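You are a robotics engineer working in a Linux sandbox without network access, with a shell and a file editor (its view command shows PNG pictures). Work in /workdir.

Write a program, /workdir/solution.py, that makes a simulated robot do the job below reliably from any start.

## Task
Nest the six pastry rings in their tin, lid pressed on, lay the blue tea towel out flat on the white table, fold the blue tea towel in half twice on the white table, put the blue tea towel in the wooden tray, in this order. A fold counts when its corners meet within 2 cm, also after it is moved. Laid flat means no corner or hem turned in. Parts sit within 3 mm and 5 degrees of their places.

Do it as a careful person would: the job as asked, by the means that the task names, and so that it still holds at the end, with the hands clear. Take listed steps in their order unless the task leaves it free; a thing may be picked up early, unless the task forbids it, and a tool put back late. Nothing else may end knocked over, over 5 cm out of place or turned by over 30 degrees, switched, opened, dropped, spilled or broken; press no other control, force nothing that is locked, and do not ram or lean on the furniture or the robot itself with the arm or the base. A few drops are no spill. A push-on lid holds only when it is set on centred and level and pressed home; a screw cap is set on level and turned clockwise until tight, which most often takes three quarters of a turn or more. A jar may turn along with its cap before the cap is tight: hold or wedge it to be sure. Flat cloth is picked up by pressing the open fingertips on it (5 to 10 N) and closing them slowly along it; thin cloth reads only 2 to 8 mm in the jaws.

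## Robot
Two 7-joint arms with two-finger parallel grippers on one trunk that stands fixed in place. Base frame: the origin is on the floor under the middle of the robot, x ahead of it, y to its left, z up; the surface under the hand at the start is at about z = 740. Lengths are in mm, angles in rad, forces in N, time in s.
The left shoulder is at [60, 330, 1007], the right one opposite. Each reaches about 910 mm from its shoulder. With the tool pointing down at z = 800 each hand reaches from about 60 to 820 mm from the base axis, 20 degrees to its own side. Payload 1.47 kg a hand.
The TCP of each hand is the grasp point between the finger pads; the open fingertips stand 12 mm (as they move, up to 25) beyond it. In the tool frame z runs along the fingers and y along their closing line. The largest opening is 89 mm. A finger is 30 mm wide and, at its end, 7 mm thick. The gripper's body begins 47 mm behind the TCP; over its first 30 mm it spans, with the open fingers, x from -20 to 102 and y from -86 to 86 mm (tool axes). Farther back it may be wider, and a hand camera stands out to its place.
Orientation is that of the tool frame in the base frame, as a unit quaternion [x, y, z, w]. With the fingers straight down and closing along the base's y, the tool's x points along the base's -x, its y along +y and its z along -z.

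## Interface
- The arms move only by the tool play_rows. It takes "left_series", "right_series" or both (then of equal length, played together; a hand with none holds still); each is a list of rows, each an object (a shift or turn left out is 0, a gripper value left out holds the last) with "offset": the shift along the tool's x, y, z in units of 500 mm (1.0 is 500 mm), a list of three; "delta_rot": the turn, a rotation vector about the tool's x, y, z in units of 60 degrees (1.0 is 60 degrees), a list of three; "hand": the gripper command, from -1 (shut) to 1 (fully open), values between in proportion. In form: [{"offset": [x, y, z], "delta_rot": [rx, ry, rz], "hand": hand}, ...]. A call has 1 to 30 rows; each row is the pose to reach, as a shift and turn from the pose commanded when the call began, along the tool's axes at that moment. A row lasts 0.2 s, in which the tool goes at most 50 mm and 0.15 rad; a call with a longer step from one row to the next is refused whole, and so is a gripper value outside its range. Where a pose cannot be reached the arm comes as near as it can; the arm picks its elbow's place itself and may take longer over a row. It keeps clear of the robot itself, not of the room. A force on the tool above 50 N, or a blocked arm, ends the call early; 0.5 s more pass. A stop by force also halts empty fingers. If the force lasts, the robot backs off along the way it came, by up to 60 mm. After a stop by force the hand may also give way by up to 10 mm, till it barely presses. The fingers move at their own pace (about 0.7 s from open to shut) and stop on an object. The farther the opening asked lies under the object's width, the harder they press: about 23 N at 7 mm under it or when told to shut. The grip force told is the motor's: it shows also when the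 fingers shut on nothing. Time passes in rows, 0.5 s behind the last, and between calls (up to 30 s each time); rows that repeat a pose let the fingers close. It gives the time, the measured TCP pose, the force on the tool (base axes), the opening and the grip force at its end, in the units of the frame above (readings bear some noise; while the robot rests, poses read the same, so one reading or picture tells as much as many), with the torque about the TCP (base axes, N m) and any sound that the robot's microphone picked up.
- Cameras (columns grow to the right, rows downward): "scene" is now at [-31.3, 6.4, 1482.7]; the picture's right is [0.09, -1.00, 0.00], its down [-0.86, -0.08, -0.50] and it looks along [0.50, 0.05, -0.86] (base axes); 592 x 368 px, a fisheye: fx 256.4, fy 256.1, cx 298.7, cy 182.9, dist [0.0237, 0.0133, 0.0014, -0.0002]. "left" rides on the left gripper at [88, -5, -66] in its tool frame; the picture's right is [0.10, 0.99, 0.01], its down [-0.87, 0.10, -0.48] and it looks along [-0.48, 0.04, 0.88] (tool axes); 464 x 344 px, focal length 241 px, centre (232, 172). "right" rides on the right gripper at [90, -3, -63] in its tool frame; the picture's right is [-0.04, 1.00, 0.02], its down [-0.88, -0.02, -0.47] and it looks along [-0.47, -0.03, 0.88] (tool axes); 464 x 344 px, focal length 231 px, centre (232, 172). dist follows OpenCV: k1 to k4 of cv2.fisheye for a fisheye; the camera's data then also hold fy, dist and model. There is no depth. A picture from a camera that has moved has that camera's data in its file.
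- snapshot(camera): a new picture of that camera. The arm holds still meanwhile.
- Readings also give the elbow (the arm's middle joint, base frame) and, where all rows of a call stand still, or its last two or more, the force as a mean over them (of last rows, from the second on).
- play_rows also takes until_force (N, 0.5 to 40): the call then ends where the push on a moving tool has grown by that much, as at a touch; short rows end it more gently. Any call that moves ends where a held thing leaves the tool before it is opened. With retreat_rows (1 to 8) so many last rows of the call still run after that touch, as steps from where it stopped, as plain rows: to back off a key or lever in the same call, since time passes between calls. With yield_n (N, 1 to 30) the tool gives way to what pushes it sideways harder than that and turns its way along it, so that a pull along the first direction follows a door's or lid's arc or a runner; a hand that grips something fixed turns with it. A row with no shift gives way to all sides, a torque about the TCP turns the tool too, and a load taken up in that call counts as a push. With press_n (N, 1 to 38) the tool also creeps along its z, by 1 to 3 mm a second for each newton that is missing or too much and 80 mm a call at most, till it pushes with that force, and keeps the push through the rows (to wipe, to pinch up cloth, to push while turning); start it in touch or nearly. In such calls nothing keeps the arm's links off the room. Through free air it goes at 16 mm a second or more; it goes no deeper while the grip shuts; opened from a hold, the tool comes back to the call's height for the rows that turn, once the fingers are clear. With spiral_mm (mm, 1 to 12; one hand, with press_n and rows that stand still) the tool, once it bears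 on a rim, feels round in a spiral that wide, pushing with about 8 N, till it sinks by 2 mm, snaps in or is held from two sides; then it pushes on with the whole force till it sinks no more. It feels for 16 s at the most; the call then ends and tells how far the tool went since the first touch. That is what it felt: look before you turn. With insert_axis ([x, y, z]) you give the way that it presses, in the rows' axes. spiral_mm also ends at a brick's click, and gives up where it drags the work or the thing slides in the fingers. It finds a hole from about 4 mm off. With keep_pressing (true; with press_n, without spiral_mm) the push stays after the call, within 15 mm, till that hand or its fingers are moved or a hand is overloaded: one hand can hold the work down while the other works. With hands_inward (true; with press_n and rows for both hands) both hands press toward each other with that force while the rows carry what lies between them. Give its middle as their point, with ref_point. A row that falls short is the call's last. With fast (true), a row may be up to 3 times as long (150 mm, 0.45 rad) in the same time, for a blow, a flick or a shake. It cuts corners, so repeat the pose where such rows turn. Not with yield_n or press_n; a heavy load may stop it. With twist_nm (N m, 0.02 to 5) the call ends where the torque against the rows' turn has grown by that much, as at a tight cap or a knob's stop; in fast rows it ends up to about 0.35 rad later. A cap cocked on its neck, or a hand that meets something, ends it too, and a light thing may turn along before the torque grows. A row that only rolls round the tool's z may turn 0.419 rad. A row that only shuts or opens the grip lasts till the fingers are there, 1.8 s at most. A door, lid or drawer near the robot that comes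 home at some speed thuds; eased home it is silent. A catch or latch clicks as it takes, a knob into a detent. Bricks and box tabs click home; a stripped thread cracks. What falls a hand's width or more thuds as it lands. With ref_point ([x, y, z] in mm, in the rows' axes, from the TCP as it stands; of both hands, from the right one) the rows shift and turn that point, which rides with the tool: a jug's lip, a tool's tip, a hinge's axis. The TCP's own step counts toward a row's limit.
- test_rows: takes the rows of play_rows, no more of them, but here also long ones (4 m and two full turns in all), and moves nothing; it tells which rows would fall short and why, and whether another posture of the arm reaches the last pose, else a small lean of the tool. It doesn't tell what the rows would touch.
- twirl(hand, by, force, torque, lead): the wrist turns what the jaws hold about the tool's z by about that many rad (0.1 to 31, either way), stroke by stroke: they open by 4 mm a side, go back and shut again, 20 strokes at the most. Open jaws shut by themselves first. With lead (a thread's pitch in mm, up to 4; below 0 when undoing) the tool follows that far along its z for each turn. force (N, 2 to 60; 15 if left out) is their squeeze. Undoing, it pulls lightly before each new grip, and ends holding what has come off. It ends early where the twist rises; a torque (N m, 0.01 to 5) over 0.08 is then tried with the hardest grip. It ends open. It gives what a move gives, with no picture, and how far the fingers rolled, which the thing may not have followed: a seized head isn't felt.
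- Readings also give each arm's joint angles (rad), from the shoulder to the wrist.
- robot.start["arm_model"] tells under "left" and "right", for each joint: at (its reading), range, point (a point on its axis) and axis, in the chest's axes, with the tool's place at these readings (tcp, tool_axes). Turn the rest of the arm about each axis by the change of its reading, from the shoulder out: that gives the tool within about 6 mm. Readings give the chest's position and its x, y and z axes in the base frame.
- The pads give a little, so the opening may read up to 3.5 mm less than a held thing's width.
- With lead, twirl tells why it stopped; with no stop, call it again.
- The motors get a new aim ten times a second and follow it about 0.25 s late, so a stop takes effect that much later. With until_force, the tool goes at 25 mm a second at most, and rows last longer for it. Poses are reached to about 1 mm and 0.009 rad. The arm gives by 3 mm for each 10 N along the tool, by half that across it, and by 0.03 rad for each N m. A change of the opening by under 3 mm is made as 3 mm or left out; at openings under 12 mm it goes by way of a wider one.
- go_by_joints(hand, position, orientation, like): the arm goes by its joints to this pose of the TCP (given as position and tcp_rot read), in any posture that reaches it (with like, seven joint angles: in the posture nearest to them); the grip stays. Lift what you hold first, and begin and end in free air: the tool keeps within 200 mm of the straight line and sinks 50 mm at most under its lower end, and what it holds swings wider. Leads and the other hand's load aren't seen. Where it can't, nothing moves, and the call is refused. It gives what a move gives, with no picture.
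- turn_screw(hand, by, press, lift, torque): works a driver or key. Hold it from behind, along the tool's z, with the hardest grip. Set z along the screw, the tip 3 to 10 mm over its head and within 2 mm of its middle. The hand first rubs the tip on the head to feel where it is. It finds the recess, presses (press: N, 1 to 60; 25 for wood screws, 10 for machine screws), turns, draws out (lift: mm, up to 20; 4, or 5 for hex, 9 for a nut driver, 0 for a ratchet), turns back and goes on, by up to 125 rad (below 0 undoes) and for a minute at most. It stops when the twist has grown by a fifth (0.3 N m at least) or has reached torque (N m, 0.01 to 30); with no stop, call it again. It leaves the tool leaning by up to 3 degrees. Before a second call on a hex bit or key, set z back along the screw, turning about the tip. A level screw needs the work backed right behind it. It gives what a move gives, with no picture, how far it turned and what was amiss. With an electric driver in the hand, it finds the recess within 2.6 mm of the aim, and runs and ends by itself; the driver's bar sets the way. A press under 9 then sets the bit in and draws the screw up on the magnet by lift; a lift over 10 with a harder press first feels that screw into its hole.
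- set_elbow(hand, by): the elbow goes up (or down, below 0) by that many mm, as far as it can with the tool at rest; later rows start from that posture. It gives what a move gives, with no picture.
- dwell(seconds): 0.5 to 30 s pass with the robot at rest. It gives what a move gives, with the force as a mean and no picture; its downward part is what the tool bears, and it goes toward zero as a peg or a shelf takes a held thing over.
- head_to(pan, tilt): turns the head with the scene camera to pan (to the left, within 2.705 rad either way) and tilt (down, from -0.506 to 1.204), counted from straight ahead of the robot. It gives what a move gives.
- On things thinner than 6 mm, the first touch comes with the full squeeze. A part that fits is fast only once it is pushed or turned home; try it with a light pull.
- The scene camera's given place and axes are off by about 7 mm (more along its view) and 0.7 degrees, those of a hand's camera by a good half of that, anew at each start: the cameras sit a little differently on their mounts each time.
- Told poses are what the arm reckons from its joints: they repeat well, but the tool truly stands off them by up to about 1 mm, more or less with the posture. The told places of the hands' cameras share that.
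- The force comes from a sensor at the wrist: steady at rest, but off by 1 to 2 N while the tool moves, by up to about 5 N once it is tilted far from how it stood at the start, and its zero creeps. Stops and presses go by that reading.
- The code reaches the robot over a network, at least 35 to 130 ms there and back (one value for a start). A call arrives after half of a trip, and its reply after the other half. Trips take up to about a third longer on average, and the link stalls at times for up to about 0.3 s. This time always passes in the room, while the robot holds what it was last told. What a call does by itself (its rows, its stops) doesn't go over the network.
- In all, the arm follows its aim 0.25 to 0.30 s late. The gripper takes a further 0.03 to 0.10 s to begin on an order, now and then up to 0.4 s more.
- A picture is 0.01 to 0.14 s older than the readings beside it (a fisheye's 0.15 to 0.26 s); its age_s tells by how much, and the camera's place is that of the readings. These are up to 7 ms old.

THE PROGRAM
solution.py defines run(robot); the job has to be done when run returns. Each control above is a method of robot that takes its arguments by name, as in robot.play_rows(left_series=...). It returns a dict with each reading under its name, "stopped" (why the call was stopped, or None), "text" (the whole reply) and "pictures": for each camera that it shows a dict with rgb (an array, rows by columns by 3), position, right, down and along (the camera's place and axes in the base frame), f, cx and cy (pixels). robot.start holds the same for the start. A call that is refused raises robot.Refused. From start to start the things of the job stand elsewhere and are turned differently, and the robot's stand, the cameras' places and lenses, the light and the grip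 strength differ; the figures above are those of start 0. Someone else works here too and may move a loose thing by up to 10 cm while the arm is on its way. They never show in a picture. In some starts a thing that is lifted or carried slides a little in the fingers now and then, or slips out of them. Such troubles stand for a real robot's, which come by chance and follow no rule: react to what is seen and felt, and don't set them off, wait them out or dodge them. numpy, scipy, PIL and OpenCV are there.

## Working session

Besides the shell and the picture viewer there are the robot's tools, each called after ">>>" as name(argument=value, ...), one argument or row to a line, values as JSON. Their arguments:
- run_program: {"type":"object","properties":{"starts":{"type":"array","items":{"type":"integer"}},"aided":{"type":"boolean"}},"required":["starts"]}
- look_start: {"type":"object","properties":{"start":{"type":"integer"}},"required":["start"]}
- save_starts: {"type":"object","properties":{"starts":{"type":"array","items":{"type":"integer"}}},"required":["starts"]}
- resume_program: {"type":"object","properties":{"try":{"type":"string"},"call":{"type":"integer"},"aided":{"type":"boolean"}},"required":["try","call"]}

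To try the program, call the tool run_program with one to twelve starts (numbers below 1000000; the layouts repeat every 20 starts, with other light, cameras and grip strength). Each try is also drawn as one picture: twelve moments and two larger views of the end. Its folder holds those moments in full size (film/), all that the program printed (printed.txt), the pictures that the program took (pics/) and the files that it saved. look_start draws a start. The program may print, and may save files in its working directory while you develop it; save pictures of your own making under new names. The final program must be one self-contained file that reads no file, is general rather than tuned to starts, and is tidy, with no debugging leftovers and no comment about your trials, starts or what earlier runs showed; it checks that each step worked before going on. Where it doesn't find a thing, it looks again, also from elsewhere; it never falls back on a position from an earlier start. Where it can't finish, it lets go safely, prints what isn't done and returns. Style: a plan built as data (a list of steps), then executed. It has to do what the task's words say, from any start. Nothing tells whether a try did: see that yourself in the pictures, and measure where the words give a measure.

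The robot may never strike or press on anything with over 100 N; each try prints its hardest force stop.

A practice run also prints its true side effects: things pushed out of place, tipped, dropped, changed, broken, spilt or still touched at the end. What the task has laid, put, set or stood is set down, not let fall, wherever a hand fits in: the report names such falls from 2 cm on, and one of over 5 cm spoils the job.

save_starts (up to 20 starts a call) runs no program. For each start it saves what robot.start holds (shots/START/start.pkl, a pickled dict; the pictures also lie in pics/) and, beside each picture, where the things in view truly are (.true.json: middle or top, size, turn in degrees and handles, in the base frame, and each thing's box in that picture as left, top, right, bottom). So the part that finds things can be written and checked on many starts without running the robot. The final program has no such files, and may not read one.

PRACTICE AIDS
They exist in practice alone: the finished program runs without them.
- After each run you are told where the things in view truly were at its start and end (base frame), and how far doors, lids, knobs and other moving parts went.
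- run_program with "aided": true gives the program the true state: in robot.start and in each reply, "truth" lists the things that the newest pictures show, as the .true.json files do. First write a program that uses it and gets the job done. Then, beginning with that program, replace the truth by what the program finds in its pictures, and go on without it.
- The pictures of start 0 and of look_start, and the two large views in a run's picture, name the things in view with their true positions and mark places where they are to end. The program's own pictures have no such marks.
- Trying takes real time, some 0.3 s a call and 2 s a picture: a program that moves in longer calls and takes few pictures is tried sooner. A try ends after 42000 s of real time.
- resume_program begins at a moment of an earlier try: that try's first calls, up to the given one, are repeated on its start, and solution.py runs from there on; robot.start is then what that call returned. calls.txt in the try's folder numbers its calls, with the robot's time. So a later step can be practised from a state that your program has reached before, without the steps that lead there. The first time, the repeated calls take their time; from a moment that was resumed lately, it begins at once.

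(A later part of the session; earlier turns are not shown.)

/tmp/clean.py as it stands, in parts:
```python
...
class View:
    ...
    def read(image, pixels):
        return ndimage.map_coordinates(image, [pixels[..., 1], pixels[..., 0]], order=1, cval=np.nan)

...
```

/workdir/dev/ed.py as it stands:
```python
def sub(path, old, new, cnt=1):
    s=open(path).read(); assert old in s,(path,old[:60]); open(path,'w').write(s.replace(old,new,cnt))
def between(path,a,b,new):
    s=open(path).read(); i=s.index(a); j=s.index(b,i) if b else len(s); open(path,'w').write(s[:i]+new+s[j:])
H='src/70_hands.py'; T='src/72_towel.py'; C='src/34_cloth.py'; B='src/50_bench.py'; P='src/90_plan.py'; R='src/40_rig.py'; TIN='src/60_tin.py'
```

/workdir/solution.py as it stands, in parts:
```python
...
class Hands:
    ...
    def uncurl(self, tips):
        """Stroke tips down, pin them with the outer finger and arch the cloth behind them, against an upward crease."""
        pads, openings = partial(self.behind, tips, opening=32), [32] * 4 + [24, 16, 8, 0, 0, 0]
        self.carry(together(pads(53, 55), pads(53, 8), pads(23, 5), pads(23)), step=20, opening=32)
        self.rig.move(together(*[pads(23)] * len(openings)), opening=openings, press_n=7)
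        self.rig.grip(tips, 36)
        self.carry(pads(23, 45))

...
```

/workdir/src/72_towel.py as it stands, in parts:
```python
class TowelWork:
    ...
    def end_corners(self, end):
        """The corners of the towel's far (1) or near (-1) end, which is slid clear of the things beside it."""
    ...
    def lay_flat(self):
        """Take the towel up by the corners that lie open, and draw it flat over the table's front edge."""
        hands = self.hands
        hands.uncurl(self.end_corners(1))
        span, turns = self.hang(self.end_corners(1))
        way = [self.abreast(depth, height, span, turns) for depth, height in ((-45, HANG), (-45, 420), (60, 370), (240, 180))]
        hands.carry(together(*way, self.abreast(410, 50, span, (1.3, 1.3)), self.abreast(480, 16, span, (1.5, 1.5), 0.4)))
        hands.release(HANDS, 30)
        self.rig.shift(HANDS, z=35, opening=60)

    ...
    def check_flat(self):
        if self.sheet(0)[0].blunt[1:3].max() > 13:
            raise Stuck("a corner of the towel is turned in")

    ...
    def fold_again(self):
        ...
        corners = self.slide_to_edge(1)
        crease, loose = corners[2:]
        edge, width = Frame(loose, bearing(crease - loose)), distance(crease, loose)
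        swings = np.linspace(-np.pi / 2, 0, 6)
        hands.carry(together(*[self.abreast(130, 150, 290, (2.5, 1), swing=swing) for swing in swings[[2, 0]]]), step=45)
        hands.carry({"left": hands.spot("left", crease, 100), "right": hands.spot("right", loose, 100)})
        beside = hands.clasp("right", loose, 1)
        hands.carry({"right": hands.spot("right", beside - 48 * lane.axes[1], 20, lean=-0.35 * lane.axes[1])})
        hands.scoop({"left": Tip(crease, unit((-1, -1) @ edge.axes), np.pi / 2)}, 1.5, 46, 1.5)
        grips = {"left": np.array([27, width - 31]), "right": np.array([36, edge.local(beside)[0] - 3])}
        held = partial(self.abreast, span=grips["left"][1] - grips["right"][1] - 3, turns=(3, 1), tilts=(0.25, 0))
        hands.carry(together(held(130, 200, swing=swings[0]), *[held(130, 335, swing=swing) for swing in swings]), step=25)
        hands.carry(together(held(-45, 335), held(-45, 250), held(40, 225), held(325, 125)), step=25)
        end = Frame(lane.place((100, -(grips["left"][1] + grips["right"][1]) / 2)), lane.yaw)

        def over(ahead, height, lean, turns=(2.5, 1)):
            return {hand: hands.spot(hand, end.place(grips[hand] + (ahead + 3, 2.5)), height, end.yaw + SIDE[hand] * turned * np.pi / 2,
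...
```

```bash
cd /workdir && cat src/34_cloth.py src/40_rig.py src/50_bench.py
```

```text
# ---------------------------------------------------------------- the towel in pictures


@dataclass
class Tip:
    """A place where the towel's outline comes to a point."""
    place: np.ndarray
    inward: np.ndarray
    angle: float

    @property
    def square(self):
        return abs(self.angle - np.pi / 2) < 0.4


@dataclass
class Sheet:
    """A four-sided outline: its corners, counter-clockwise from the near right one, how blunt they are, and its worst flaw."""
    corners: np.ndarray
    blunt: np.ndarray
    flaw: float

    @property
    def sides(self):
        return np.linalg.norm(self.corners - np.roll(self.corners, -1, axis=0), axis=1)

    @property
    def frame(self):
        return Frame(self.corners.mean(axis=0), bearing([-1, 1, 1, -1] @ self.corners))

    def tip(self, index):
        corner = self.corners[index]
        return Tip(corner, unit(unit(self.corners[index - 1] - corner) + unit(self.corners[index - 3] - corner)), np.pi / 2)

    def measures(self, length, width, slack):
        """Whether it is a clean rectangle of this length ahead and this width across."""
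        return self.flaw < slack + 5 and np.abs(self.sides - [length, width] * 2).max() < slack


def grown(mask, by, grid):
    return ndimage.distance_transform_edt(~mask) * grid.cell <= by


def dye_map(views, points):
    """How blue these points look in the nearest pictures, and which of them any picture shows."""
    dye, seen = 0.0, 0.0
    for view in views:
        red, blue = view.tints()
        values, in_view = view.sample(points, (blue - red) * (blue > -0.12) * (view.rgb[..., 0] < 240))
        weight = in_view / np.linalg.norm(points - view.position, axis=-1) ** 8
        dye, seen = dye + values * weight, seen + weight
    return dye / (seen + 1e-60), seen > 0


def blue_squares(dye, grid):
    """The largest group of the towel's squares."""
    squares = dye > max(0.3, 0.55 * np.percentile(dye, 99.8))
    squares = ndimage.binary_opening(squares, iterations=int(np.ceil(1.4 / grid.cell)))
    return squares & largest_patch(grown(squares, 15, grid))


def towel_mask(views, grid, z, table):
    """The cells of the table that the towel covers: its blue squares and the pale stripes beside them."""
    dye, seen = dye_map(views, at(grid.xy, z))
    seen &= table.local(grid.xy)[..., 0] > 0
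    squares = blue_squares(dye * seen, grid)
    if squares.sum() * grid.cell ** 2 < 600:
        raise Stuck("the towel is not in sight")
    near = grown(squares, 16, grid) & seen
    around = grown(near, 25, grid) & ~near & seen
    total, weight = (cv2.GaussianBlur(around * layer, (0, 0), 12 / grid.cell) for layer in (dye.clip(-0.04, 0.16), 1.0))
    mask = near & (dye > 0.075 + total / (weight + 1e-4))
    return largest_patch(ndimage.binary_fill_holes(~grown(~grown(mask, 14, grid), 14, grid)))


def hanging_dye(view, top, sideways, grid):
    """How blue an upright plane looks; the grid runs sideways and down from a point."""
    return dye_map([view], top + grid.xy @ [at(sideways, 0), (0, 0, -1)])[0]


def outline(mask, grid):
    """Points along a patch's border, 2 mm apart."""
    contours, _ = cv2.findContours(mask.astype(np.uint8), cv2.RETR_EXTERNAL, cv2.CHAIN_APPROX_NONE)
    points = ndimage.gaussian_filter1d(grid.place(max(contours, key=len)[:, 0, ::-1]), 1.5, axis=0, mode="wrap")
    points = np.vstack([points, points[:1]])
    run = np.r_[0, np.cumsum(np.linalg.norm(np.diff(points, axis=0), axis=1))]
    return np.stack([np.interp(np.arange(0, run[-1], 2.0), run, axis) for axis in points.T], axis=-1)


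def tip_at(border, index):
    """The tip at a point of the border; where straight edges meet there, it is their crossing."""
    sides = [border[(index + way * np.arange(8, 36)) % len(border)] for way in (1, -1)]
    middles = [side.mean(axis=0) for side in sides]
    ways = [unit(np.linspace(-1, 1, len(side)) @ side) for side in sides]
    angle = float(np.arccos(np.clip(ways[0] @ ways[1], -1, 1)))
    runs = np.linalg.lstsq(np.transpose([ways[0], -ways[1]]), middles[1] - middles[0], rcond=None)[0]
    crossing = middles[0] + runs[0] * ways[0]
    if abs(angle - np.pi / 2) < 0.35 and distance(crossing, border[index]) < 13:
        return Tip(crossing, unit(ways[0] + ways[1]), angle)
    return Tip(border[index], unit(np.mean(middles, axis=0) - border[index]), angle)


def find_tips(border):
    """The border's outward points."""
    chord = np.roll(border, -15, axis=0) - np.roll(border, 15, axis=0)
    out = border - np.roll(border, 15, axis=0)
    sense = np.sign(cv2.contourArea(border.astype(np.float32), oriented=True))
    bulge = sense * (out[:, 0] * chord[:, 1] - out[:, 1] * chord[:, 0]) / (np.linalg.norm(chord, axis=1) + 1e-9)
    peaks = (bulge > 10) & (bulge == ndimage.maximum_filter1d(bulge, 25, mode="wrap"))
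    return [tip_at(border, index) for index in np.flatnonzero(peaks)]


def farthest_tip(border, direction):
    return tip_at(border, int(np.argmax(border @ direction)))


def corner_toward(border, direction):
    """The corner that lies farthest in a direction; of a turned-in one, the middle of its fold."""
    tip, reach = farthest_tip(border, direction), border @ unit(direction)
    return tip if tip.square else Tip(border[reach > reach.max() - 10].mean(axis=0), -unit(direction), tip.angle)


def corner_likeness(views, tip, z):
    """How well the outline and the squares at a tip match those of an open corner, up to 1."""
    grid = Grid.around(tip.place, 90, 1.5)
    dye, _ = dye_map(views, at(grid.xy, z))
    patch = Grid((-18, -18), (54, 54), 3.0).xy.reshape(-1, 2)
    patch = patch[patch.sum(axis=1) < 75]
    bands = [np.where((patch * TOWEL_ROWS / TOWEL_LENGTH + start) % 1 < STRIPE, 0.3, 1.0) * (patch > 0) for start in (0, STRIPE)]
    models = [first[:, 0] * second[:, 1] for first in bands for second in bands]
    places = Grid.around(tip.place, 12, 3.0).xy.reshape(-1, 1, 2)
    seen = np.vstack([grid.sample(dye, Frame(places, bearing(tip.inward) - np.pi / 4 + swing).place(patch))
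                      for swing in np.linspace(-0.5, 0.5, 9)])
    return float(np.nan_to_num(1 - cdist(models, seen, "correlation")).max())


def edge_middles(views, corners, z):
    """The middles of the flat towel's left and right edges, counted off on its rows of squares."""
    starts, ways = corners[[3, 0]], corners[[2, 1]] - corners[[3, 0]]
    run = (np.arange(20 * TOWEL_ROWS) + 0.5) / (20 * TOWEL_ROWS)
    dye, _ = dye_map(views, at(np.linspace(*(starts[:, None] + run[:, None] * ways[:, None]), 64), z))
    first_square = (1 - STRIPE) / 2 * np.sign(dye[:, 1:5].mean() - dye[:, -5:-1].mean())
    wave = np.exp(2j * np.pi * (TOWEL_ROWS * run - first_square)) * (np.abs(run - 0.5) < 2 / TOWEL_ROWS)
    ahead = np.angle([strip.mean(axis=0) @ wave for strip in (dye[2:10], dye[-10:-2])]) / (2 * np.pi * TOWEL_ROWS)
    return starts + (0.5 + ahead[:, None]) * ways


def fit_sheet(border, yaw):
    """The four straight sides that fit a border, as seen looking along this yaw."""
    turned = yaw + wrap(np.radians(cv2.minAreaRect(border.astype(np.float32))[2]) - yaw, np.pi / 2)
    normals, offsets = [], []
    for outward in turned + np.pi / 2 * np.arange(-2, 2):
        side = Frame(np.zeros(2), outward)
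        out, along = side.local(border).T
        fitted = chosen = (out > out.max() - 45) & (np.abs(along - along.mean()) < 0.44 * np.ptp(along))
        if chosen.sum() < 10:
            raise Stuck("the towel does not have four sides")
        for _ in range(4):
            slope, offset = np.polyfit(along[fitted], out[fitted], 1)
            off = np.abs(out - slope * along - offset)
            fitted = chosen & (off <= np.percentile(off[chosen], 75))
        normals.append(side.place((1.0, -slope)))
        offsets.append(offset)
    corners = np.array([np.linalg.solve([normals[i], normals[i - 3]], [offsets[i], offsets[i - 3]]) for i in range(4)])
    off = np.abs(border @ np.transpose(normals) - offsets).min(axis=1)
    blunt = np.linalg.norm(border - corners[:, None], axis=-1).min(axis=1)
    return Sheet(corners, blunt, float(max(off.max(), blunt.max())))


# ---------------------------------------------------------------- the robot


class Rig:
    """The robot, moved by tool poses in the base frame."""

    def __init__(self, robot):
        self.robot = robot
        self.now = robot.start
        self.mount = {}
        self.white = {}
        self.aim = {}
        for hand in HANDS:
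            outward = bearing(self.position(hand)[:2] - SHOULDER[hand])
            wrist = self.now[f"{hand}_joint angles"][-1] + np.pi
            self.aim[hand] = self.measured(hand, outward + SIDE[hand] * wrist)

    def position(self, hand):
        return np.array(self.now[f"{hand}_position"], float)

    def axes(self, hand):
        return Rotation.from_quat(self.now[f"{hand}_tcp_rot"]).as_matrix()

    def opening(self, hand):
        return float(self.now[f"{hand}_gripper_width"])

    def force(self, hand):
        return np.array(self.now[f"{hand}_contact_force"], float)

    def measured(self, hand, near_yaw=None):
        near_yaw = self.aim[hand][3] if near_yaw is None else near_yaw
        axes = self.axes(hand)
        lean = unit(axes[:2, 2]) * np.arccos(np.clip(-axes[2, 2], -1, 1))
        yaw = bearing(turn([-lean[1], lean[0], 0]) @ -axes[:, 0])
        position = self.position(hand)
        return pose(position, position[2], near_yaw + wrap(yaw - near_yaw), lean)

    def call(self, control, **arguments):
        try:
            reply = getattr(self.robot, control)(**arguments)
        except self.robot.Refused as refusal:
            raise Stuck(f"the robot refused: {refusal}") from refusal
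        if "left_position" in reply:
            self.now = reply
        return reply

    def look(self, camera):
        picture = self.call("snapshot", camera=camera)["pictures"][camera]
        view = View(picture, self.mount.get(camera))
        view.white = self.white.get(camera)
        if camera in self.mount:
            view.hide_gripper(self.position(camera), self.axes(camera), self.opening(camera), 1.5)
        return view

    def rows(self, hand, path, opening):
        """Rows for these poses; the opening is one for all of them, or a run that ends with the last."""
        origin, axes = self.aim[hand][:3], tool_axes(self.aim[hand])
        rows = [{"offset": ((tool[:3] - origin) @ axes / 500).tolist(),
                 "delta_rot": (turn_vector(axes.T @ tool_axes(tool)) * 3 / np.pi).tolist()}
                for tool in path]
        if opening is not None:
            for row, width in zip(rows, np.pad(np.atleast_1d(opening), (len(rows), 0), "edge")[-len(rows):]):
                row["hand"] = float(np.clip(2 * width / OPEN - 1, -1, 1))
        return rows

    def paths(self, goals, step, hold=0):
        """Rows' poses through each hand's waypoints, at most `step` apart and in time with each other."""
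        corners = np.array([np.vstack([self.aim[hand], goals[hand]]) for hand in goals])
        legs = []
        for start, end in zip(np.moveaxis(corners, 1, 0), np.moveaxis(corners, 1, 0)[1:]):
            way = np.linalg.norm((end - start).reshape(-1, 2, 3), axis=-1) / [step, 0.12]
            legs.extend(np.linspace(start, end, max(int(np.ceil(way.max() - 1e-6)), 1) + 1)[1:])
        return dict(zip(goals, np.moveaxis(np.array(legs + legs[-1:] * hold), 1, 0)))

    def move(self, goals, step=45.0, hold=0, opening=None, **options):
        """Take the hands through their waypoints; True unless they were stopped or fell well short."""
        paths, relaxed = self.paths(goals, step, hold), False
        for _ in range(12):
            series = {f"{hand}_series": self.rows(hand, path, opening)[:30] for hand, path in paths.items()}
            reply = self.call("play_rows", **series, **options)
            early = reply["stopped"] or "out of reach" in reply["text"]
            misses = np.max([self.off(hand, path[:30]) for hand, path in paths.items()], axis=0)
            last = misses.argmin() if early else len(misses) - 1
            for hand, path in paths.items():
                self.aim[hand] = path[last].copy()
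                self.follow(hand, 0.0 if early else 2.5)
            short = early and misses[last] > 12
            if reply["stopped"] or (short and relaxed):
                break
            if short:
                self.relax(HANDS, 0.0)
                relaxed = True
            rest = {hand: path[last if short else last + 1:] for hand, path in paths.items()}
            if not any(map(len, rest.values())):
                return True
            paths = self.paths(rest, step)
        return False

    def off(self, hand, tools):
        """How far the hand is from each of these poses; a turn counts as the way of a point 100 mm out."""
        gaps = tools - self.measured(hand)
        return np.linalg.norm(np.hstack([gaps[:, :3], 100 * wrap(gaps[:, 3:])]), axis=1)

    def follow(self, hand, slack):
        """Rows count from the commanded pose: where the tool is not there, count from the tool."""
        measured = self.measured(hand)
        for part, limit in ((slice(0, 3), slack), (slice(3, 6), 0.02)):
            if distance(measured[part], self.aim[hand][part]) > limit:
                self.aim[hand][part] = measured[part]

    def relax(self, hands, drift=60.0):
        """Unwind arms that are free to swing, and raise elbows that have drifted aside."""
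        for hand in hands:
            joints, tool = self.now[f"{hand}_joint angles"], self.measured(hand)
            free = self.opening(hand) > OPEN / 2 and tool[2] > ROUGH_TABLE_Z + 100
            if free and (abs(joints[2]) > 0.45 or abs(joints[4]) > 1.0):
                outward = SIDE[hand] * bearing(wrist_from(hand, tool))
                easy = [-outward, -0.4, 0.0, joints[3], 0.0, 1.3, float(SIDE[hand] * tool[3] - outward - np.pi)]
                with suppress(Stuck):
                    self.call("go_by_joints", hand=hand, position=self.now[f"{hand}_position"],
                              orientation=self.now[f"{hand}_tcp_rot"], like=easy)
                    self.follow(hand, 0.0)
        self.raise_elbows(hands, drift)

    def raise_elbows(self, hands, drift=60.0):
        """Elbows that have sunk to a side get in the way of the trunk and of the other arm."""
        for hand in hands:
            aside = heading(bearing(wrist_from(hand, self.aim[hand])) + np.pi / 2)
            if abs((self.now[f"{hand}_elbow"][:2] - SHOULDER[hand]) @ aside) > drift:
                with suppress(Stuck):
                    self.call("set_elbow", hand=hand, by=200)

    def go(self, hand, *waypoints, **options):
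        return self.move({hand: waypoints}, **options)

    def shift(self, hands, xy=(0.0, 0.0), z=0.0, **options):
        return self.move({hand: shifted(self.aim[hand], xy, z) for hand in hands}, **options)

    def grip(self, hands, opening):
        self.shift(hands, opening=opening)


# ---------------------------------------------------------------- getting to know the table

SWEEPS = ((90, 240), (170, 350), (20, 290))  # depths behind the front edge at which the hands look
CLEAR = 115.0  # a TCP this far over the table passes over everything on it
TRUNK_ROOM = 205.0  # a TCP this far ahead passes the trunk


class Bench:
    """The table and where things stand on it."""

    def __init__(self, robot):
        self.rig = Rig(robot)
        self.z = ROUGH_TABLE_Z
        self.grid = Grid((150, -750), (1050, 750), 5.0)
        self.cloth = np.zeros(self.grid.shape, bool)
        self.table = self.tray = self.tin = None
        self.parts = []

    def travel(self, goals, **options):
        """Go to these poses over the things on the table."""
        ways = {}
        for hand, goal in goals.items():
            ways[hand] = np.array([self.rig.aim[hand], goal, goal])
            ways[hand][:2, [0, 2]] = np.maximum(ways[hand][:2, [0, 2]], (TRUNK_ROOM, self.z + CLEAR))
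        if not self.rig.move(ways, **options):
            raise Stuck("an arm did not get to its place")

    def park(self, *hands):
        goals = {hand: pose((250, 480 * SIDE[hand]), 1080, SIDE[hand] * np.pi / 2) for hand in hands}
        if any(distance(self.rig.aim[hand][:3], goals[hand][:3]) > 20 for hand in hands):
            self.travel(goals, opening=OPEN)
            self.rig.relax(hands)

    def sweep(self, depths):
        """Pictures from both hands as they pass along the table."""
        views = {hand: [] for hand in HANDS}
        for depth, way in zip(depths, (1, -1)):
            for middle in (155, 5, -145)[::way]:
                self.rig.move({hand: reaching(hand, self.table.place((depth, middle + 175 * SIDE[hand])),
                                              self.z + 175, SIDE[hand] * np.pi / 2) for hand in HANDS}, hold=1)
                for hand in HANDS:
                    views[hand].append(self.rig.look(hand))
        return views

    def calibrate(self):
        """Find how the hand cameras sit, from their own fingers against the table."""
        fits = {hand: [] for hand in HANDS}
        for depth, middle in ((90, 155), (90, 5), (180, 80), (240, -60)):
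            self.travel({hand: pose(self.table.place((depth, middle + 175 * SIDE[hand])), self.z + 200,
                                    SIDE[hand] * np.pi / 2) for hand in HANDS}, opening=OPEN)
            for hand in HANDS:
                view = self.rig.look(hand)
                fits[hand].append(fit_mount(view, self.rig.position(hand), self.rig.axes(hand), self.rig.opening(hand)))
                self.rig.mount[hand] = max(fits[hand], key=lambda fit: fit[1])[0]
            if all(max(share for _, share in fits[hand]) > 0.9 for hand in HANDS):
                break

    def note(self, views):
        """Take stock of the parts and of the cloths in a sweep's pictures."""
        parts, votes = [], np.zeros(self.grid.shape)
        for view in views["left"] + views["right"]:
            below = view.position[:2] + 110 * unit(view.axes[2, :2])
            parts += spot_parts(view, Grid.around(below, 230, 1.0), self.z)
            red, blue = view.tints()
            dyed, seen = view.sample(at(self.grid.xy, self.z + 20), np.maximum(blue, 0) - red)
            votes += np.where(dyed > 0.22, 1.0, -1.0) * seen
        self.parts = [part for part in distinct(parts) if self.table.local(part.centre)[0] > -20]
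        self.cloth = ndimage.binary_opening(ndimage.binary_closing(votes > 0, iterations=3), iterations=2)
        self.cloth &= self.table.local(self.grid.xy)[..., 0] > 30

    def off_tray(self, xy):
        return (np.abs(self.tray.local(xy)) - np.divide(TRAY_SIZE, 2)).max(axis=-1)

    def lane_sides(self):
        """Where the free lane between the tin and the tray ends, on the left and on the right."""
        return (self.table.local(self.tin.centre)[1] - LID_RADIUS,
                self.table.local(self.tray.place(rectangle(TRAY_SIZE)))[:, 1].max())

    def room(self, xy, without=None):
        """How far places lie from the cloths, the tray and the parts."""
        xy = np.asarray(xy)
        gaps = [self.grid.sample(ndimage.distance_transform_edt(~self.cloth) * self.grid.cell, xy), self.off_tray(xy)]
        gaps += [np.linalg.norm(xy - part.centre, axis=-1) - part.radius for part in self.parts if part is not without]
        return np.min(gaps, axis=0)

    def bare_spot(self, near):
        """A free place on the table that both hands reach."""
        xy = self.grid.xy.reshape(-1, 2)
        stretch = np.max([np.linalg.norm(xy - SHOULDER[hand], axis=1) for hand in HANDS], axis=0)
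        room = np.minimum(self.room(xy), self.table.local(xy)[:, 0] - 10)
        effort = 0.05 * np.linalg.norm(xy - near, axis=1) + np.maximum(stretch - EASY_REACH + 20, 0)
        return xy[np.argmax(np.minimum(room, 70) - effort)]

    def touch_table(self):
        rig, spot = self.rig, self.bare_spot(self.table.place((150, 0)))
        self.park("right")
        self.travel({"left": tips_at(spot, self.z + 30, np.pi / 2)}, opening=0)
        for rise, step in ((0, 2.5), (4, 1.0)):
            rig.shift(["left"], z=rise)
            if rig.go("left", tips_at(spot, self.z - 25, np.pi / 2), step=step, until_force=3):
                raise Stuck("the table was not felt")
        felt = rig.position("left")[2] - fingertip(0)
        if abs(felt - self.z) > 18:
            raise Stuck("something lay where the table was to be felt")
        self.z = felt

    def find_tray(self):
        """Find the tray, roughly from the head and then closely from the right hand; gives the close picture."""
        guesses = [Frame(self.table.place((depth, side)), self.table.yaw + yaw) for depth in range(140, 540, 20)
                   for side in range(-800, 200, 20) for yaw in np.arange(-0.3, 1.9, 0.15)]
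        self.park(*HANDS)
        return self.look_at_tray(find_tray(self.rig.look("scene"), self.z, guesses)[0])

    def look_at_tray(self, expected):
        stand = expected.place((0, 70))
        yaw = within_wrist("right", stand, expected.yaw - np.pi / 2)
        self.travel({"right": reaching("right", stand, self.z + 230, yaw)}, hold=1, opening=OPEN)
        view = self.rig.look("right")
        guesses = [Frame(origin, expected.yaw) for origin in Grid.around(expected.origin, 25, 25).xy.reshape(-1, 2)]
        tray, score = find_tray(view, self.z, guesses)
        if score < 0.4:
            raise Stuck("the tray was not found")
        self.tray = tray
        return view

    def explore(self):
        self.rig.call("head_to", pan=0.0, tilt=0.9)
        self.park(*HANDS)
        self.table = find_front_edge([self.rig.look("scene")], self.z)
        self.find_tray()
        self.calibrate()
        views = self.sweep(SWEEPS[0])
        self.rig.white = {hand: np.median([table_white(view) for view in views[hand]], axis=0) for hand in HANDS}
        self.note(views)
        self.touch_table()
        self.table = find_front_edge(views["left"] + views["right"], self.z)
        self.note(views)
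```

```bash
cd /workdir && python - <<'EOF'
exec(open('dev/ed.py').read())
sub('src/72_towel.py','np.pi / 2)}, 1.5, 46, 1.5)','np.pi / 2)}, 1.5, 40, 1.5)')
sub('src/72_towel.py','''        hands.uncurl(self.end_corners(1))
''','''        hands.uncurl({"left": self.end_corners(1)["left"]})
''')
sub('src/72_towel.py','blunt[1:3].max() > 13','blunt[1:3].max() > 16')
EOF
cat src/*.py > /tmp/clean.py; python dev/unused.py; cat src/*.py > solution.py; python -m py_compile solution.py; cp solution.py dev/solution_128.py; rm -rf src_bak128; cp -r src src_bak128
```

```text
unused local find_front_edge row
max line 136
1979 print(f"{step.name}: {trouble}")
1999 print("Not done:", "; ".join(step.name for step in plan[done:-1]))
2001 print("Done.")
```

>>> run_program(
  starts=[212,213,214,215,216,217,218,219,220,221,222,223],
)

```text
start 212: the program ran to its end; ended at 808 s after 441 calls; force stops 0; side effects: none; picture: runs/128_start212/film.png
truly, at the start (base frame, mm): smallest pastry ring middle [496.0, 101.0, 757.0], turned 93.0 degrees; very small pastry ring middle [382.0, -237.0, 757.0], turned -166.0 degrees; small pastry ring middle [597.0, 5.0, 757.0], turned 66.0 degrees; medium pastry ring middle [436.0, 31.0, 757.0], turned -80.0 degrees; large pastry ring middle [455.0, -59.0, 757.0], turned -5.0 degrees; largest pastry ring middle [370.0, -331.0, 757.0], turned -97.0 degrees; tin lid middle [509.0, 193.0, 756.0], turned -103.0 degrees; blue tea towel middle [641.0, -216.0, 764.0], its own corners [[739.0, -103.0, 764.0], [744.0, -202.0, 743.0], [547.0, -325.0, 743.0], [575.0, -144.0, 770.0]], 23% lying open; white table top [728.0, 169.0, 742.0], turned -95.0 degrees; linen tray top [590.0, -509.0, 748.0], turned -100.0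 degrees; ring tin middle [611.0, 84.0, 761.0], turned -134.0 degrees; green t-shirt middle [635.0, 359.0, 771.0], its own corners (two of the hem, then the upper outer ends) [[681.0, 296.0, 744.0], [597.0, 341.0, 744.0], [704.0, 411.0, 744.0], [683.0, 371.0, 779.0]], the middle of its top edge [674.0, 380.0, 772.0], 22% lying open; wooden tray middle [590.0, -509.0, 757.0], turned -100.0 degrees
truly, at the end (base frame, mm): tin lid middle [615.0, 84.0, 787.0], turned -103.0 degrees; blue tea towel middle [595.0, -503.0, 754.0], its own corners [[489.0, -412.0, 758.0], [500.0, -411.0, 750.0], [498.0, -413.0, 749.0], [499.0, -416.0, 763.0]], 25% lying open; white table top [728.0, 169.0, 742.0], turned -95.0 degrees; linen tray top [598.0, -503.0, 748.0], turned -99.0 degrees
Done.

start 213: the program ran to its end; ended at 1352 s after 715 calls; force stops 0; side effects: none; picture: runs/128_start213/film.png
truly, at the start (base frame, mm): smallest pastry ring middle [314.0, -232.0, 763.0], turned 34.0 degrees; very small pastry ring middle [536.0, 55.0, 763.0], turned -136.0 degrees; small pastry ring middle [412.0, 131.0, 763.0], turned -135.0 degrees; medium pastry ring middle [346.0, 217.0, 763.0], turned 81.0 degrees; large pastry ring middle [343.0, 24.0, 763.0], turned 12.0 degrees; largest pastry ring middle [420.0, 296.0, 763.0], turned -80.0 degrees; tin lid middle [353.0, -70.0, 762.0], turned 35.0 degrees; blue tea towel middle [574.0, -89.0, 776.0], its own corners [[648.0, -17.0, 749.0], [668.0, -96.0, 749.0], [456.0, -151.0, 749.0], [653.0, -42.0, 805.0]], 17% lying open; white table top [659.0, 296.0, 748.0], turned -94.0 degrees; linen tray top [459.0, -383.0, 754.0], turned -81.0 degrees; wooden tray middle [459.0, -383.0, 763.0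], turned -81.0 degrees; ring tin middle [565.0, 197.0, 767.0], turned -141.0 degrees
truly, at the end (base frame, mm): tin lid middle [568.0, 198.0, 792.0], turned 35.0 degrees; blue tea towel middle [577.0, -19.0, 749.0], its own corners [[373.0, 180.0, 755.0], [325.0, -141.0, 755.0], [783.0, -217.0, 749.0], [779.0, 70.0, 751.0]], 98% lying open; white table top [659.0, 296.0, 748.0], turned -94.0 degrees; linen tray top [459.0, -383.0, 754.0], turned -81.0 degrees; ring tin middle [568.0, 198.0, 767.0], turned -141.0 degrees; wooden tray middle [459.0, -383.0, 763.0], turned -81.0 degrees
nest the large ring: a part did not arrive in the grip
lay the towel out flat: the towel does not lie flat
lay the towel out flat: the towel does not lie flat
lay the towel out flat: the towel does not lie flat
lay the towel out flat: the towel does not lie flat
lay the towel out flat: the towel does not lie flat
lay the towel out flat: the towel does not lie flat
lay the towel out flat: the towel does not lie flat
lay the towel out flat: the towel does not lie flat
lay the towel out flat: the towel does not lie flat
lay the towel out flat: the towel does not lie flat
lay the towel out flat: the towel does not lie flat
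lay the towel out flat: the towel does not lie flat
lay the towel out flat: the towel does not lie flat
lay the towel out flat: the towel does not lie flat
lay the towel out flat: the towel does not lie flat
lay the towel out flat: the towel does not lie flat
lay the towel out flat: the towel does not lie flat
lay the towel out flat: the towel does not lie flat
lay the towel out flat: the towel does not lie flat
lay the towel out flat: the towel does not lie flat
Not done: lay the towel out flat; fold the towel in half; fold the towel in half again; put the towel in the tray; slide the tray back to its place

start 214: the program ran to its end; ended at 839 s after 461 calls; force stops 0; side effects: none; picture: runs/128_start214/film.png
truly, at the start (base frame, mm): smallest pastry ring middle [430.0, -17.0, 759.0], turned 21.0 degrees; very small pastry ring middle [426.0, 190.0, 759.0], turned 86.0 degrees; small pastry ring middle [419.0, 109.0, 759.0], turned -160.0 degrees; medium pastry ring middle [407.0, -128.0, 759.0], turned -91.0 degrees; large pastry ring middle [412.0, -200.0, 759.0], turned -109.0 degrees; largest pastry ring middle [437.0, -292.0, 759.0], turned -92.0 degrees; tin lid middle [532.0, 16.0, 758.0], turned -105.0 degrees; blue tea towel middle [631.0, -141.0, 769.0], its own corners [[736.0, -59.0, 745.0], [730.0, -157.0, 749.0], [519.0, -228.0, 745.0], [692.0, -119.0, 795.0]], 18% lying open; white table top [675.0, 237.0, 744.0], turned -92.0 degrees; linen tray top [567.0, -457.0, 750.0], turned -87.0 degrees; ring tin middle [585.0, 148.0, 763.0], turned -60.0 degrees; green t-shirt middle [571.0, 420.0, 772.0], its own corners (two of the hem, then the upper outer ends) [[621.0, 361.0, 745.0], [533.0, 400.0, 745.0], [636.0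, 477.0, 745.0], [618.0, 435.0, 780.0]], the middle of its top edge [608.0, 444.0, 773.0], 22% lying open; wooden tray middle [567.0, -457.0, 759.0], turned -87.0 degrees
truly, at the end (base frame, mm): tin lid middle [587.0, 147.0, 788.0], turned -104.0 degrees; blue tea towel middle [580.0, -449.0, 754.0], its own corners [[457.0, -386.0, 761.0], [465.0, -380.0, 759.0], [464.0, -379.0, 751.0], [462.0, -392.0, 767.0]], 26% lying open; white table top [675.0, 237.0, 744.0], turned -92.0 degrees; linen tray top [576.0, -448.0, 750.0], turned -86.0 degrees; green t-shirt middle [571.0, 420.0, 772.0], its own corners (two of the hem, then the upper outer ends) [[621.0, 361.0, 745.0], [533.0, 400.0, 745.0], [636.0, 477.0, 745.0], [618.0, 435.0, 780.0]], the middle of its top edge [608.0, 444.0, 773.0], 22% lying open
Done.

start 215: the program ran to its end; ended at 749 s after 414 calls; force stops 0; side effects: none; picture: runs/128_start215/film.png
truly, at the start (base frame, mm): smallest pastry ring middle [318.0, -199.0, 752.0], turned -40.0 degrees; very small pastry ring middle [436.0, 339.0, 752.0], turned 92.0 degrees; small pastry ring middle [350.0, 280.0, 752.0], turned -139.0 degrees; medium pastry ring middle [350.0, -51.0, 752.0], turned -81.0 degrees; large pastry ring middle [351.0, 147.0, 752.0], turned -122.0 degrees; largest pastry ring middle [386.0, -219.0, 752.0], turned -85.0 degrees; tin lid middle [523.0, 127.0, 751.0], turned 103.0 degrees; blue tea towel middle [544.0, -58.0, 760.0], its own corners [[619.0, 41.0, 738.0], [642.0, -49.0, 739.0], [440.0, -174.0, 738.0], [608.0, -10.0, 793.0]], 19% lying open; white table top [558.0, 334.0, 737.0], turned -85.0 degrees; linen tray top [563.0, -342.0, 743.0], turned -70.0 degrees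; ring tin middle [466.0, 236.0, 756.0], turned -56.0 degrees; wooden tray middle [563.0, -342.0, 752.0], turned -70.0 degrees; green t-shirt middle [433.0, 504.0, 765.0], its own corners (two of the hem, then the upper outer ends) [[490.0, 451.0, 739.0], [399.0, 480.0, 738.0], [491.0, 568.0, 738.0], [478.0, 525.0, 774.0]], the middle of its top edge [467.0, 532.0, 766.0], 22% lying open
truly, at the end (base frame, mm): tin lid middle [468.0, 235.0, 781.0], turned 103.0 degrees; blue tea towel middle [574.0, -332.0, 751.0], its own corners [[441.0, -308.0, 752.0], [445.0, -299.0, 744.0], [447.0, -295.0, 745.0], [441.0, -303.0, 747.0]], 24% lying open; white table top [558.0, 334.0, 737.0], turned -85.0 degrees; linen tray top [566.0, -337.0, 743.0], turned -71.0 degrees; green t-shirt middle [433.0, 504.0, 765.0], its own corners (two of the hem, then the upper outer ends) [[490.0, 451.0, 739.0], [399.0, 480.0, 738.0], [491.0, 568.0, 738.0], [478.0, 525.0, 774.0]], the middle of its top edge [467.0, 532.0, 766.0], 22% lying open
nest the small ring: the ring does not stand in the tin
Done.

start 216: the program ran to its end; ended at 888 s after 462 calls; force stops 0; side effects: none; picture: runs/128_start216/film.png
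truly, at the start (base frame, mm): smallest pastry ring middle [455.0, 109.0, 748.0], turned -87.0 degrees; very small pastry ring middle [464.0, -8.0, 748.0], turned -138.0 degrees; small pastry ring middle [333.0, -242.0, 748.0], turned -170.0 degrees; medium pastry ring middle [396.0, -155.0, 748.0], turned -101.0 degrees; large pastry ring middle [338.0, -90.0, 748.0], turned -56.0 degrees; largest pastry ring middle [348.0, -342.0, 748.0], turned 113.0 degrees; tin lid middle [333.0, 230.0, 747.0], turned 126.0 degrees; blue tea towel middle [582.0, -134.0, 759.0], its own corners [[672.0, -34.0, 734.0], [681.0, -128.0, 734.0], [477.0, -227.0, 734.0], [640.0, -70.0, 794.0]], 18% lying open; white table top [607.0, 246.0, 733.0], turned -86.0 degrees; linen tray top [562.0, -446.0, 739.0], turned -83.0 degrees; ring tin middle [511.0, 152.0, 752.0], turned -35.0 degrees; green t-shirt middle [486.0, 418.0, 761.0], its own corners (two of the hem, then the upper outer ends) [[541.0, 364.0, 734.0], [451.0, 395.0, 734.0], [545.0, 481.0, 734.0], [532.0, 438.0, 769.0]], the middle of its top edge [521.0, 445.0, 762.0], 22% lying open; wooden tray middle [562.0, -446.0, 748.0], turned -83.0 degrees
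truly, at the end (base frame, mm): tin lid middle [514.0, 153.0, 777.0], turned 126.0 degrees; blue tea towel middle [565.0, -435.0, 742.0], its own corners [[441.0, -376.0, 747.0], [440.0, -373.0, 741.0], [440.0, -373.0, 740.0], [452.0, -386.0, 746.0]], 26% lying open; white table top [607.0, 246.0, 733.0], turned -86.0 degrees; linen tray top [565.0, -436.0, 739.0], turned -83.0 degrees; green t-shirt middle [486.0, 418.0, 761.0], its own corners (two of the hem, then the upper outer ends) [[541.0, 364.0, 734.0], [451.0, 395.0, 734.0], [545.0, 481.0, 734.0], [532.0, 438.0, 769.0]], the middle of its top edge [521.0, 445.0, 762.0], 22% lying open
Done.

start 217: the program ran to its end; ended at 730 s after 410 calls; force stops 0; side effects: none; picture: runs/128_start217/film.png
truly, at the start (base frame, mm): smallest pastry ring middle [407.0, 177.0, 758.0], turned -85.0 degrees; very small pastry ring middle [351.0, 150.0, 758.0], turned 104.0 degrees; small pastry ring middle [354.0, 93.0, 758.0], turned -60.0 degrees; medium pastry ring middle [317.0, -96.0, 758.0], turned -15.0 degrees; large pastry ring middle [334.0, 4.0, 758.0], turned -107.0 degrees; largest pastry ring middle [328.0, -192.0, 758.0], turned -86.0 degrees; tin lid middle [403.0, 263.0, 757.0], turned 82.0 degrees; blue tea towel middle [578.0, -27.0, 765.0], its own corners [[684.0, 87.0, 766.0], [681.0, 0.0, 743.0], [485.0, -156.0, 743.0], [623.0, 24.0, 794.0]], 20% lying open; white table top [620.0, 351.0, 743.0], turned -90.0 degrees; linen tray top [520.0, -358.0, 749.0], turned -88.0 degrees; ring tin middle [511.0, 254.0, 762.0], turned -63.0 degrees; green t-shirt middle [511.0, 532.0, 771.0], its own corners (two of the hem, then the upper outer ends) [[563.0, 473.0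, 744.0], [475.0, 511.0, 744.0], [575.0, 590.0, 744.0], [558.0, 548.0, 779.0]], the middle of its top edge [548.0, 556.0, 772.0], 22% lying open; wooden tray middle [520.0, -358.0, 758.0], turned -88.0 degrees
truly, at the end (base frame, mm): tin lid middle [513.0, 255.0, 787.0], turned 82.0 degrees; blue tea towel middle [530.0, -348.0, 753.0], its own corners [[411.0, -275.0, 756.0], [416.0, -275.0, 751.0], [414.0, -274.0, 749.0], [424.0, -281.0, 769.0]], 26% lying open; white table top [620.0, 351.0, 743.0], turned -90.0 degrees; linen tray top [526.0, -349.0, 749.0], turned -87.0 degrees; green t-shirt middle [511.0, 532.0, 771.0], its own corners (two of the hem, then the upper outer ends) [[563.0, 473.0, 744.0], [475.0, 511.0, 744.0], [575.0, 590.0, 744.0], [558.0, 548.0, 779.0]], the middle of its top edge [548.0, 556.0, 772.0], 22% lying open; wooden tray middle [526.0, -349.0, 758.0], turned -87.0 degrees
nest the medium ring: a part was not in the grip
Done.

start 218: the program ran to its end; ended at 694 s after 375 calls; force stops 0; side effects: none; picture: runs/128_start218/film.png
truly, at the start (base frame, mm): smallest pastry ring middle [310.0, -44.0, 745.0], turned -99.0 degrees; very small pastry ring middle [329.0, 131.0, 745.0], turned 17.0 degrees; small pastry ring middle [437.0, 146.0, 745.0], turned 47.0 degrees; medium pastry ring middle [330.0, -190.0, 745.0], turned 147.0 degrees; large pastry ring middle [439.0, 352.0, 745.0], turned 87.0 degrees; largest pastry ring middle [398.0, -156.0, 745.0], turned -87.0 degrees; tin lid middle [359.0, 225.0, 744.0], turned -43.0 degrees; blue tea towel middle [511.0, 3.0, 754.0], its own corners [[584.0, 110.0, 731.0], [604.0, 17.0, 731.0], [400.0, -78.0, 731.0], [583.0, 41.0, 763.0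]], 18% lying open; white table top [577.0, 393.0, 730.0], turned -85.0 degrees; linen tray top [497.0, -326.0, 736.0], turned -84.0 degrees; ring tin middle [480.0, 278.0, 749.0], turned -102.0 degrees; green t-shirt middle [452.0, 563.0, 758.0], its own corners (two of the hem, then the upper outer ends) [[509.0, 510.0, 732.0], [417.0, 539.0, 731.0], [510.0, 628.0, 731.0], [497.0, 584.0, 767.0]], the middle of its top edge [486.0, 591.0, 759.0], 22% lying open; wooden tray middle [497.0, -326.0, 745.0], turned -84.0 degrees
truly, at the end (base frame, mm): tin lid middle [483.0, 279.0, 774.0], turned -42.0 degrees; blue tea towel middle [504.0, -316.0, 743.0], its own corners [[379.0, -255.0, 750.0], [392.0, -253.0, 737.0], [392.0, -246.0, 738.0], [379.0, -253.0, 742.0]], 25% lying open; white table top [577.0, 393.0, 730.0], turned -85.0 degrees; linen tray top [501.0, -318.0, 736.0], turned -84.0 degrees; green t-shirt middle [452.0, 563.0, 758.0], its own corners (two of the hem, then the upper outer ends) [[509.0, 510.0, 732.0], [417.0, 539.0, 731.0], [510.0, 628.0, 731.0], [497.0, 584.0, 767.0]], the middle of its top edge [486.0, 591.0, 759.0], 22% lying open
Done.

start 219: the program ran to its end; ended at 854 s after 477 calls; force stops 0; side effects: none; picture: runs/128_start219/film.png
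truly, at the start (base frame, mm): smallest pastry ring middle [445.0, 167.0, 756.0], turned -77.0 degrees; very small pastry ring middle [397.0, 118.0, 756.0], turned -77.0 degrees; small pastry ring middle [331.0, 95.0, 756.0], turned 8.0 degrees; medium pastry ring middle [474.0, 14.0, 756.0], turned -108.0 degrees; large pastry ring middle [579.0, -223.0, 756.0], turned 108.0 degrees; largest pastry ring middle [376.0, -129.0, 756.0], turned 160.0 degrees; tin lid middle [444.0, 252.0, 755.0], turned -68.0 degrees; blue tea towel middle [544.0, -111.0, 765.0], its own corners [[624.0, -8.0, 742.0], [639.0, -102.0, 742.0], [429.0, -186.0, 742.0], [619.0, -77.0, 774.0]], 18% lying open; white table top [632.0, 275.0, 741.0], turned -88.0 degrees; linen tray top [485.0, -420.0, 747.0], turned -92.0 degrees; ring tin middle [526.0, 174.0, 760.0], turned -73.0 degrees; green t-shirt middle [516.0, 452.0, 769.0], its own corners (two of the hem, then the upper outer ends) [[570.0, 396.0, 743.0], [480.0, 430.0, 742.0], [578.0, 513.0, 742.0], [563.0, 470.0, 777.0]], the middle of its top edge [552.0, 478.0, 770.0], 22% lying open; wooden tray middle [485.0, -420.0, 756.0], turned -92.0 degrees
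truly, at the end (base frame, mm): tin lid middle [528.0, 174.0, 785.0], turned -68.0 degrees; blue tea towel middle [497.0, -411.0, 753.0], its own corners [[385.0, -341.0, 767.0], [393.0, -336.0, 748.0], [397.0, -327.0, 750.0], [396.0, -352.0, 755.0]], 24% lying open; white table top [632.0, 275.0, 741.0], turned -88.0 degrees; linen tray top [492.0, -414.0, 747.0], turned -91.0 degrees; green t-shirt middle [516.0, 452.0, 769.0], its own corners (two of the hem, then the upper outer ends) [[570.0, 396.0, 743.0], [480.0, 430.0, 742.0], [578.0, 513.0, 742.0], [563.0, 470.0, 777.0]], the middle of its top edge [552.0, 478.0, 770.0], 22% lying open; wooden tray middle [492.0, -414.0, 756.0], turned -91.0 degrees
lay the towel out flat: the towel does not lie flat
lay the towel out flat: the towel does not lie flat
Done.

start 220: the program ran to its end; ended at 776 s after 422 calls; force stops 0; side effects: none; picture: runs/128_start220/film.png
truly, at the start (base frame, mm): smallest pastry ring middle [458.0, 148.0, 747.0], turned -138.0 degrees; very small pastry ring middle [397.0, -103.0, 747.0], turned -126.0 degrees; small pastry ring middle [386.0, 46.0, 747.0], turned -3.0 degrees; medium pastry ring middle [412.0, 328.0, 747.0], turned 118.0 degrees; large pastry ring middle [631.0, 111.0, 747.0], turned 9.0 degrees; largest pastry ring middle [501.0, -196.0, 747.0], turned -89.0 degrees; tin lid middle [428.0, 243.0, 746.0], turned -159.0 degrees; blue tea towel middle [645.0, -49.0, 756.0], its own corners [[736.0, 48.0, 733.0], [753.0, -44.0, 733.0], [528.0, -127.0, 733.0], [679.0, -44.0, 772.0]], 19% lying open; white table top [662.0, 359.0, 732.0], turned -84.0 degrees; linen tray top [658.0, -350.0, 738.0], turned -75.0 degrees; ring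 tin middle [581.0, 253.0, 751.0], turned -68.0 degrees; wooden tray middle [658.0, -350.0, 747.0], turned -75.0 degrees
truly, at the end (base frame, mm): tin lid middle [585.0, 251.0, 776.0], turned -158.0 degrees; blue tea towel middle [668.0, -340.0, 741.0], its own corners [[536.0, -302.0, 752.0], [541.0, -295.0, 739.0], [543.0, -291.0, 740.0], [536.0, -295.0, 744.0]], 26% lying open; white table top [662.0, 359.0, 732.0], turned -84.0 degrees; linen tray top [664.0, -341.0, 738.0], turned -75.0 degrees; green t-shirt middle [535.0, 527.0, 760.0], its own corners (two of the hem, then the upper outer ends) [[592.0, 475.0, 734.0], [501.0, 503.0, 733.0], [592.0, 592.0, 733.0], [580.0, 548.0, 768.0]], the middle of its top edge [569.0, 556.0, 761.0], 22% lying open
Done.

start 221: the program ran to its end; ended at 761 s after 599 calls; force stops 0; side effects: none; picture: runs/128_start221/film.png
truly, at the start (base frame, mm): smallest pastry ring middle [216.0, -105.0, 755.0], turned 157.0 degrees; very small pastry ring middle [342.0, 108.0, 755.0], turned 133.0 degrees; small pastry ring middle [484.0, 111.0, 755.0], turned -119.0 degrees; medium pastry ring middle [306.0, -34.0, 755.0], turned 166.0 degrees; large pastry ring middle [354.0, 206.0, 755.0], turned -99.0 degrees; largest pastry ring middle [328.0, -202.0, 755.0], turned -94.0 degrees; tin lid middle [383.0, 297.0, 754.0], turned -33.0 degrees; blue tea towel middle [469.0, -25.0, 764.0], its own corners [[562.0, 70.0, 741.0], [576.0, -19.0, 741.0], [366.0, -115.0, 741.0], [527.0, 20.0, 783.0]], 18% lying open; white table top [580.0, 320.0, 740.0], turned -94.0 degrees; linen tray top [425.0, -375.0, 746.0], turned -96.0 degrees; ring tin middle [486.0, 218.0, 759.0], turned -150.0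 degrees; wooden tray middle [425.0, -375.0, 755.0], turned -96.0 degrees; green t-shirt middle [484.0, 508.0, 768.0], its own corners (two of the hem, then the upper outer ends) [[531.0, 446.0, 741.0], [446.0, 490.0, 741.0], [551.0, 562.0, 741.0], [532.0, 521.0, 776.0]], the middle of its top edge [522.0, 530.0, 769.0], 22% lying open
truly, at the end (base frame, mm): smallest pastry ring middle [216.0, -105.0, 755.0], turned 157.0 degrees; very small pastry ring middle [342.0, 108.0, 755.0], turned 133.0 degrees; small pastry ring middle [484.0, 111.0, 755.0], turned -119.0 degrees; medium pastry ring middle [306.0, -34.0, 755.0], turned 166.0 degrees; large pastry ring middle [354.0, 206.0, 755.0], turned -99.0 degrees; largest pastry ring middle [486.0, 218.0, 781.0], turned 108.0 degrees; tin lid middle [383.0, 297.0, 754.0], turned -33.0 degrees; blue tea towel middle [469.0, -25.0, 764.0], its own corners [[562.0, 70.0, 741.0], [576.0, -19.0, 741.0], [366.0, -115.0, 741.0], [527.0, 20.0, 783.0]], 18% lying open; white table top [580.0, 320.0, 740.0], turned -94.0 degrees; linen tray top [425.0, -375.0, 746.0], turned -96.0 degrees; ring tin middle [486.0, 218.0, 759.0], turned -150.0 degrees; green t-shirt middle [484.0, 508.0, 768.0], its own corners (two of the hem, then the upper outer ends) [[531.0, 446.0, 741.0], [446.0, 490.0, 741.0], [551.0, 562.0, 741.0], [532.0, 521.0, 776.0]], the middle of its top edge [522.0, 530.0, 769.0], 22% lying open; wooden tray middle [425.0, -375.0, 755.0], turned -96.0 degrees
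nest the largest ring: a part left the grip over the tin
nest the largest ring: a part was not found
nest the largest ring: a part was not found
nest the largest ring: a part was not found
nest the largest ring: a part was not found
nest the largest ring: a part was not found
nest the largest ring: a part was not found
Not done: nest the largest ring; nest the large ring; nest the medium ring; nest the small ring; nest the very small ring; nest the smallest ring; press the lid on; lay the towel out flat; fold the towel in half; fold the towel in half again; put the towel in the tray; slide the tray back to its place

start 222: the program ran to its end; ended at 752 s after 397 calls; force stops 0; side effects: none; picture: runs/128_start222/film.png
truly, at the start (base frame, mm): smallest pastry ring middle [448.0, 145.0, 755.0], turned 32.0 degrees; very small pastry ring middle [362.0, 80.0, 755.0], turned -54.0 degrees; small pastry ring middle [351.0, 17.0, 755.0], turned -42.0 degrees; medium pastry ring middle [334.0, -154.0, 755.0], turned 77.0 degrees; large pastry ring middle [360.0, -87.0, 755.0], turned 108.0 degrees; largest pastry ring middle [408.0, -224.0, 755.0], turned -96.0 degrees; tin lid middle [411.0, 302.0, 754.0], turned 25.0 degrees; blue tea towel middle [603.0, -53.0, 766.0], its own corners [[682.0, 31.0, 745.0], [683.0, -53.0, 754.0], [509.0, -133.0, 740.0], [683.0, -56.0, 752.0]], 16% lying open; white table top [669.0, 292.0, 740.0], turned -94.0 degrees; linen tray top [473.0, -400.0, 746.0], turned -89.0 degrees; ring tin middle [570.0, 202.0, 759.0], turned -154.0 degrees; wooden tray middle [473.0, -400.0, 755.0], turned -89.0 degrees; green t-shirt middle [574.0, 480.0, 768.0], its own corners (two of the hem, then the upper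 outer ends) [[621.0, 418.0, 741.0], [536.0, 462.0, 741.0], [642.0, 534.0, 741.0], [622.0, 493.0, 776.0]], the middle of its top edge [612.0, 502.0, 769.0], 22% lying open
truly, at the end (base frame, mm): tin lid middle [572.0, 203.0, 784.0], turned 26.0 degrees; blue tea towel middle [479.0, -397.0, 749.0], its own corners [[360.0, -326.0, 757.0], [364.0, -323.0, 747.0], [366.0, -322.0, 746.0], [364.0, -333.0, 755.0]], 26% lying open; white table top [669.0, 292.0, 740.0], turned -94.0 degrees; linen tray top [476.0, -396.0, 746.0], turned -89.0 degrees; wooden tray middle [476.0, -396.0, 755.0], turned -89.0 degrees; green t-shirt middle [574.0, 480.0, 768.0], its own corners (two of the hem, then the upper outer ends) [[621.0, 418.0, 741.0], [536.0, 462.0, 741.0], [642.0, 534.0, 741.0], [622.0, 493.0, 776.0]], the middle of its top edge [612.0, 502.0, 769.0], 22% lying open
Done.

start 223: the program ran to its end; ended at 842 s after 484 calls; force stops 0; side effects: none; picture: runs/128_start223/film.png
truly, at the start (base frame, mm): smallest pastry ring middle [644.0, 36.0, 759.0], turned -161.0 degrees; very small pastry ring middle [348.0, 234.0, 759.0], turned -179.0 degrees; small pastry ring middle [403.0, 197.0, 759.0], turned -147.0 degrees; medium pastry ring middle [417.0, -45.0, 759.0], turned 40.0 degrees; large pastry ring middle [375.0, -262.0, 759.0], turned 9.0 degrees; largest pastry ring middle [452.0, -274.0, 759.0], turned -81.0 degrees; tin lid middle [428.0, 104.0, 758.0], turned -98.0 degrees; blue tea towel middle [574.0, -76.0, 766.0], its own corners [[654.0, 28.0, 744.0], [672.0, -65.0, 757.0], [457.0, -170.0, 744.0], [617.0, -34.0, 789.0]], 20% lying open; white table top [621.0, 264.0, 744.0], turned -85.0 degrees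; linen tray top [575.0, -458.0, 750.0], turned -86.0 degrees; ring tin middle [527.0, 166.0, 763.0], turned -84.0 degrees; green t-shirt middle [497.0, 435.0, 772.0], its own corners (two of the hem, then the upper outer ends) [[553.0, 381.0, 745.0], [462.0, 411.0, 745.0], [555.0, 499.0, 745.0], [542.0, 455.0, 780.0]], the middle of its top edge [531.0, 463.0, 773.0], 22% lying open; wooden tray middle [575.0, -458.0, 759.0], turned -86.0 degrees
truly, at the end (base frame, mm): tin lid middle [528.0, 165.0, 788.0], turned -98.0 degrees; blue tea towel middle [573.0, -453.0, 753.0], its own corners [[451.0, -389.0, 762.0], [455.0, -385.0, 750.0], [459.0, -380.0, 751.0], [452.0, -386.0, 755.0]], 26% lying open; white table top [621.0, 264.0, 744.0], turned -85.0 degrees; linen tray top [577.0, -451.0, 750.0], turned -85.0 degrees; green t-shirt middle [497.0, 435.0, 772.0], its own corners (two of the hem, then the upper outer ends) [[553.0, 381.0, 745.0], [462.0, 411.0, 745.0], [555.0, 499.0, 745.0], [542.0, 455.0, 780.0]], the middle of its top edge [531.0, 463.0, 773.0], 22% lying open
Done.
```

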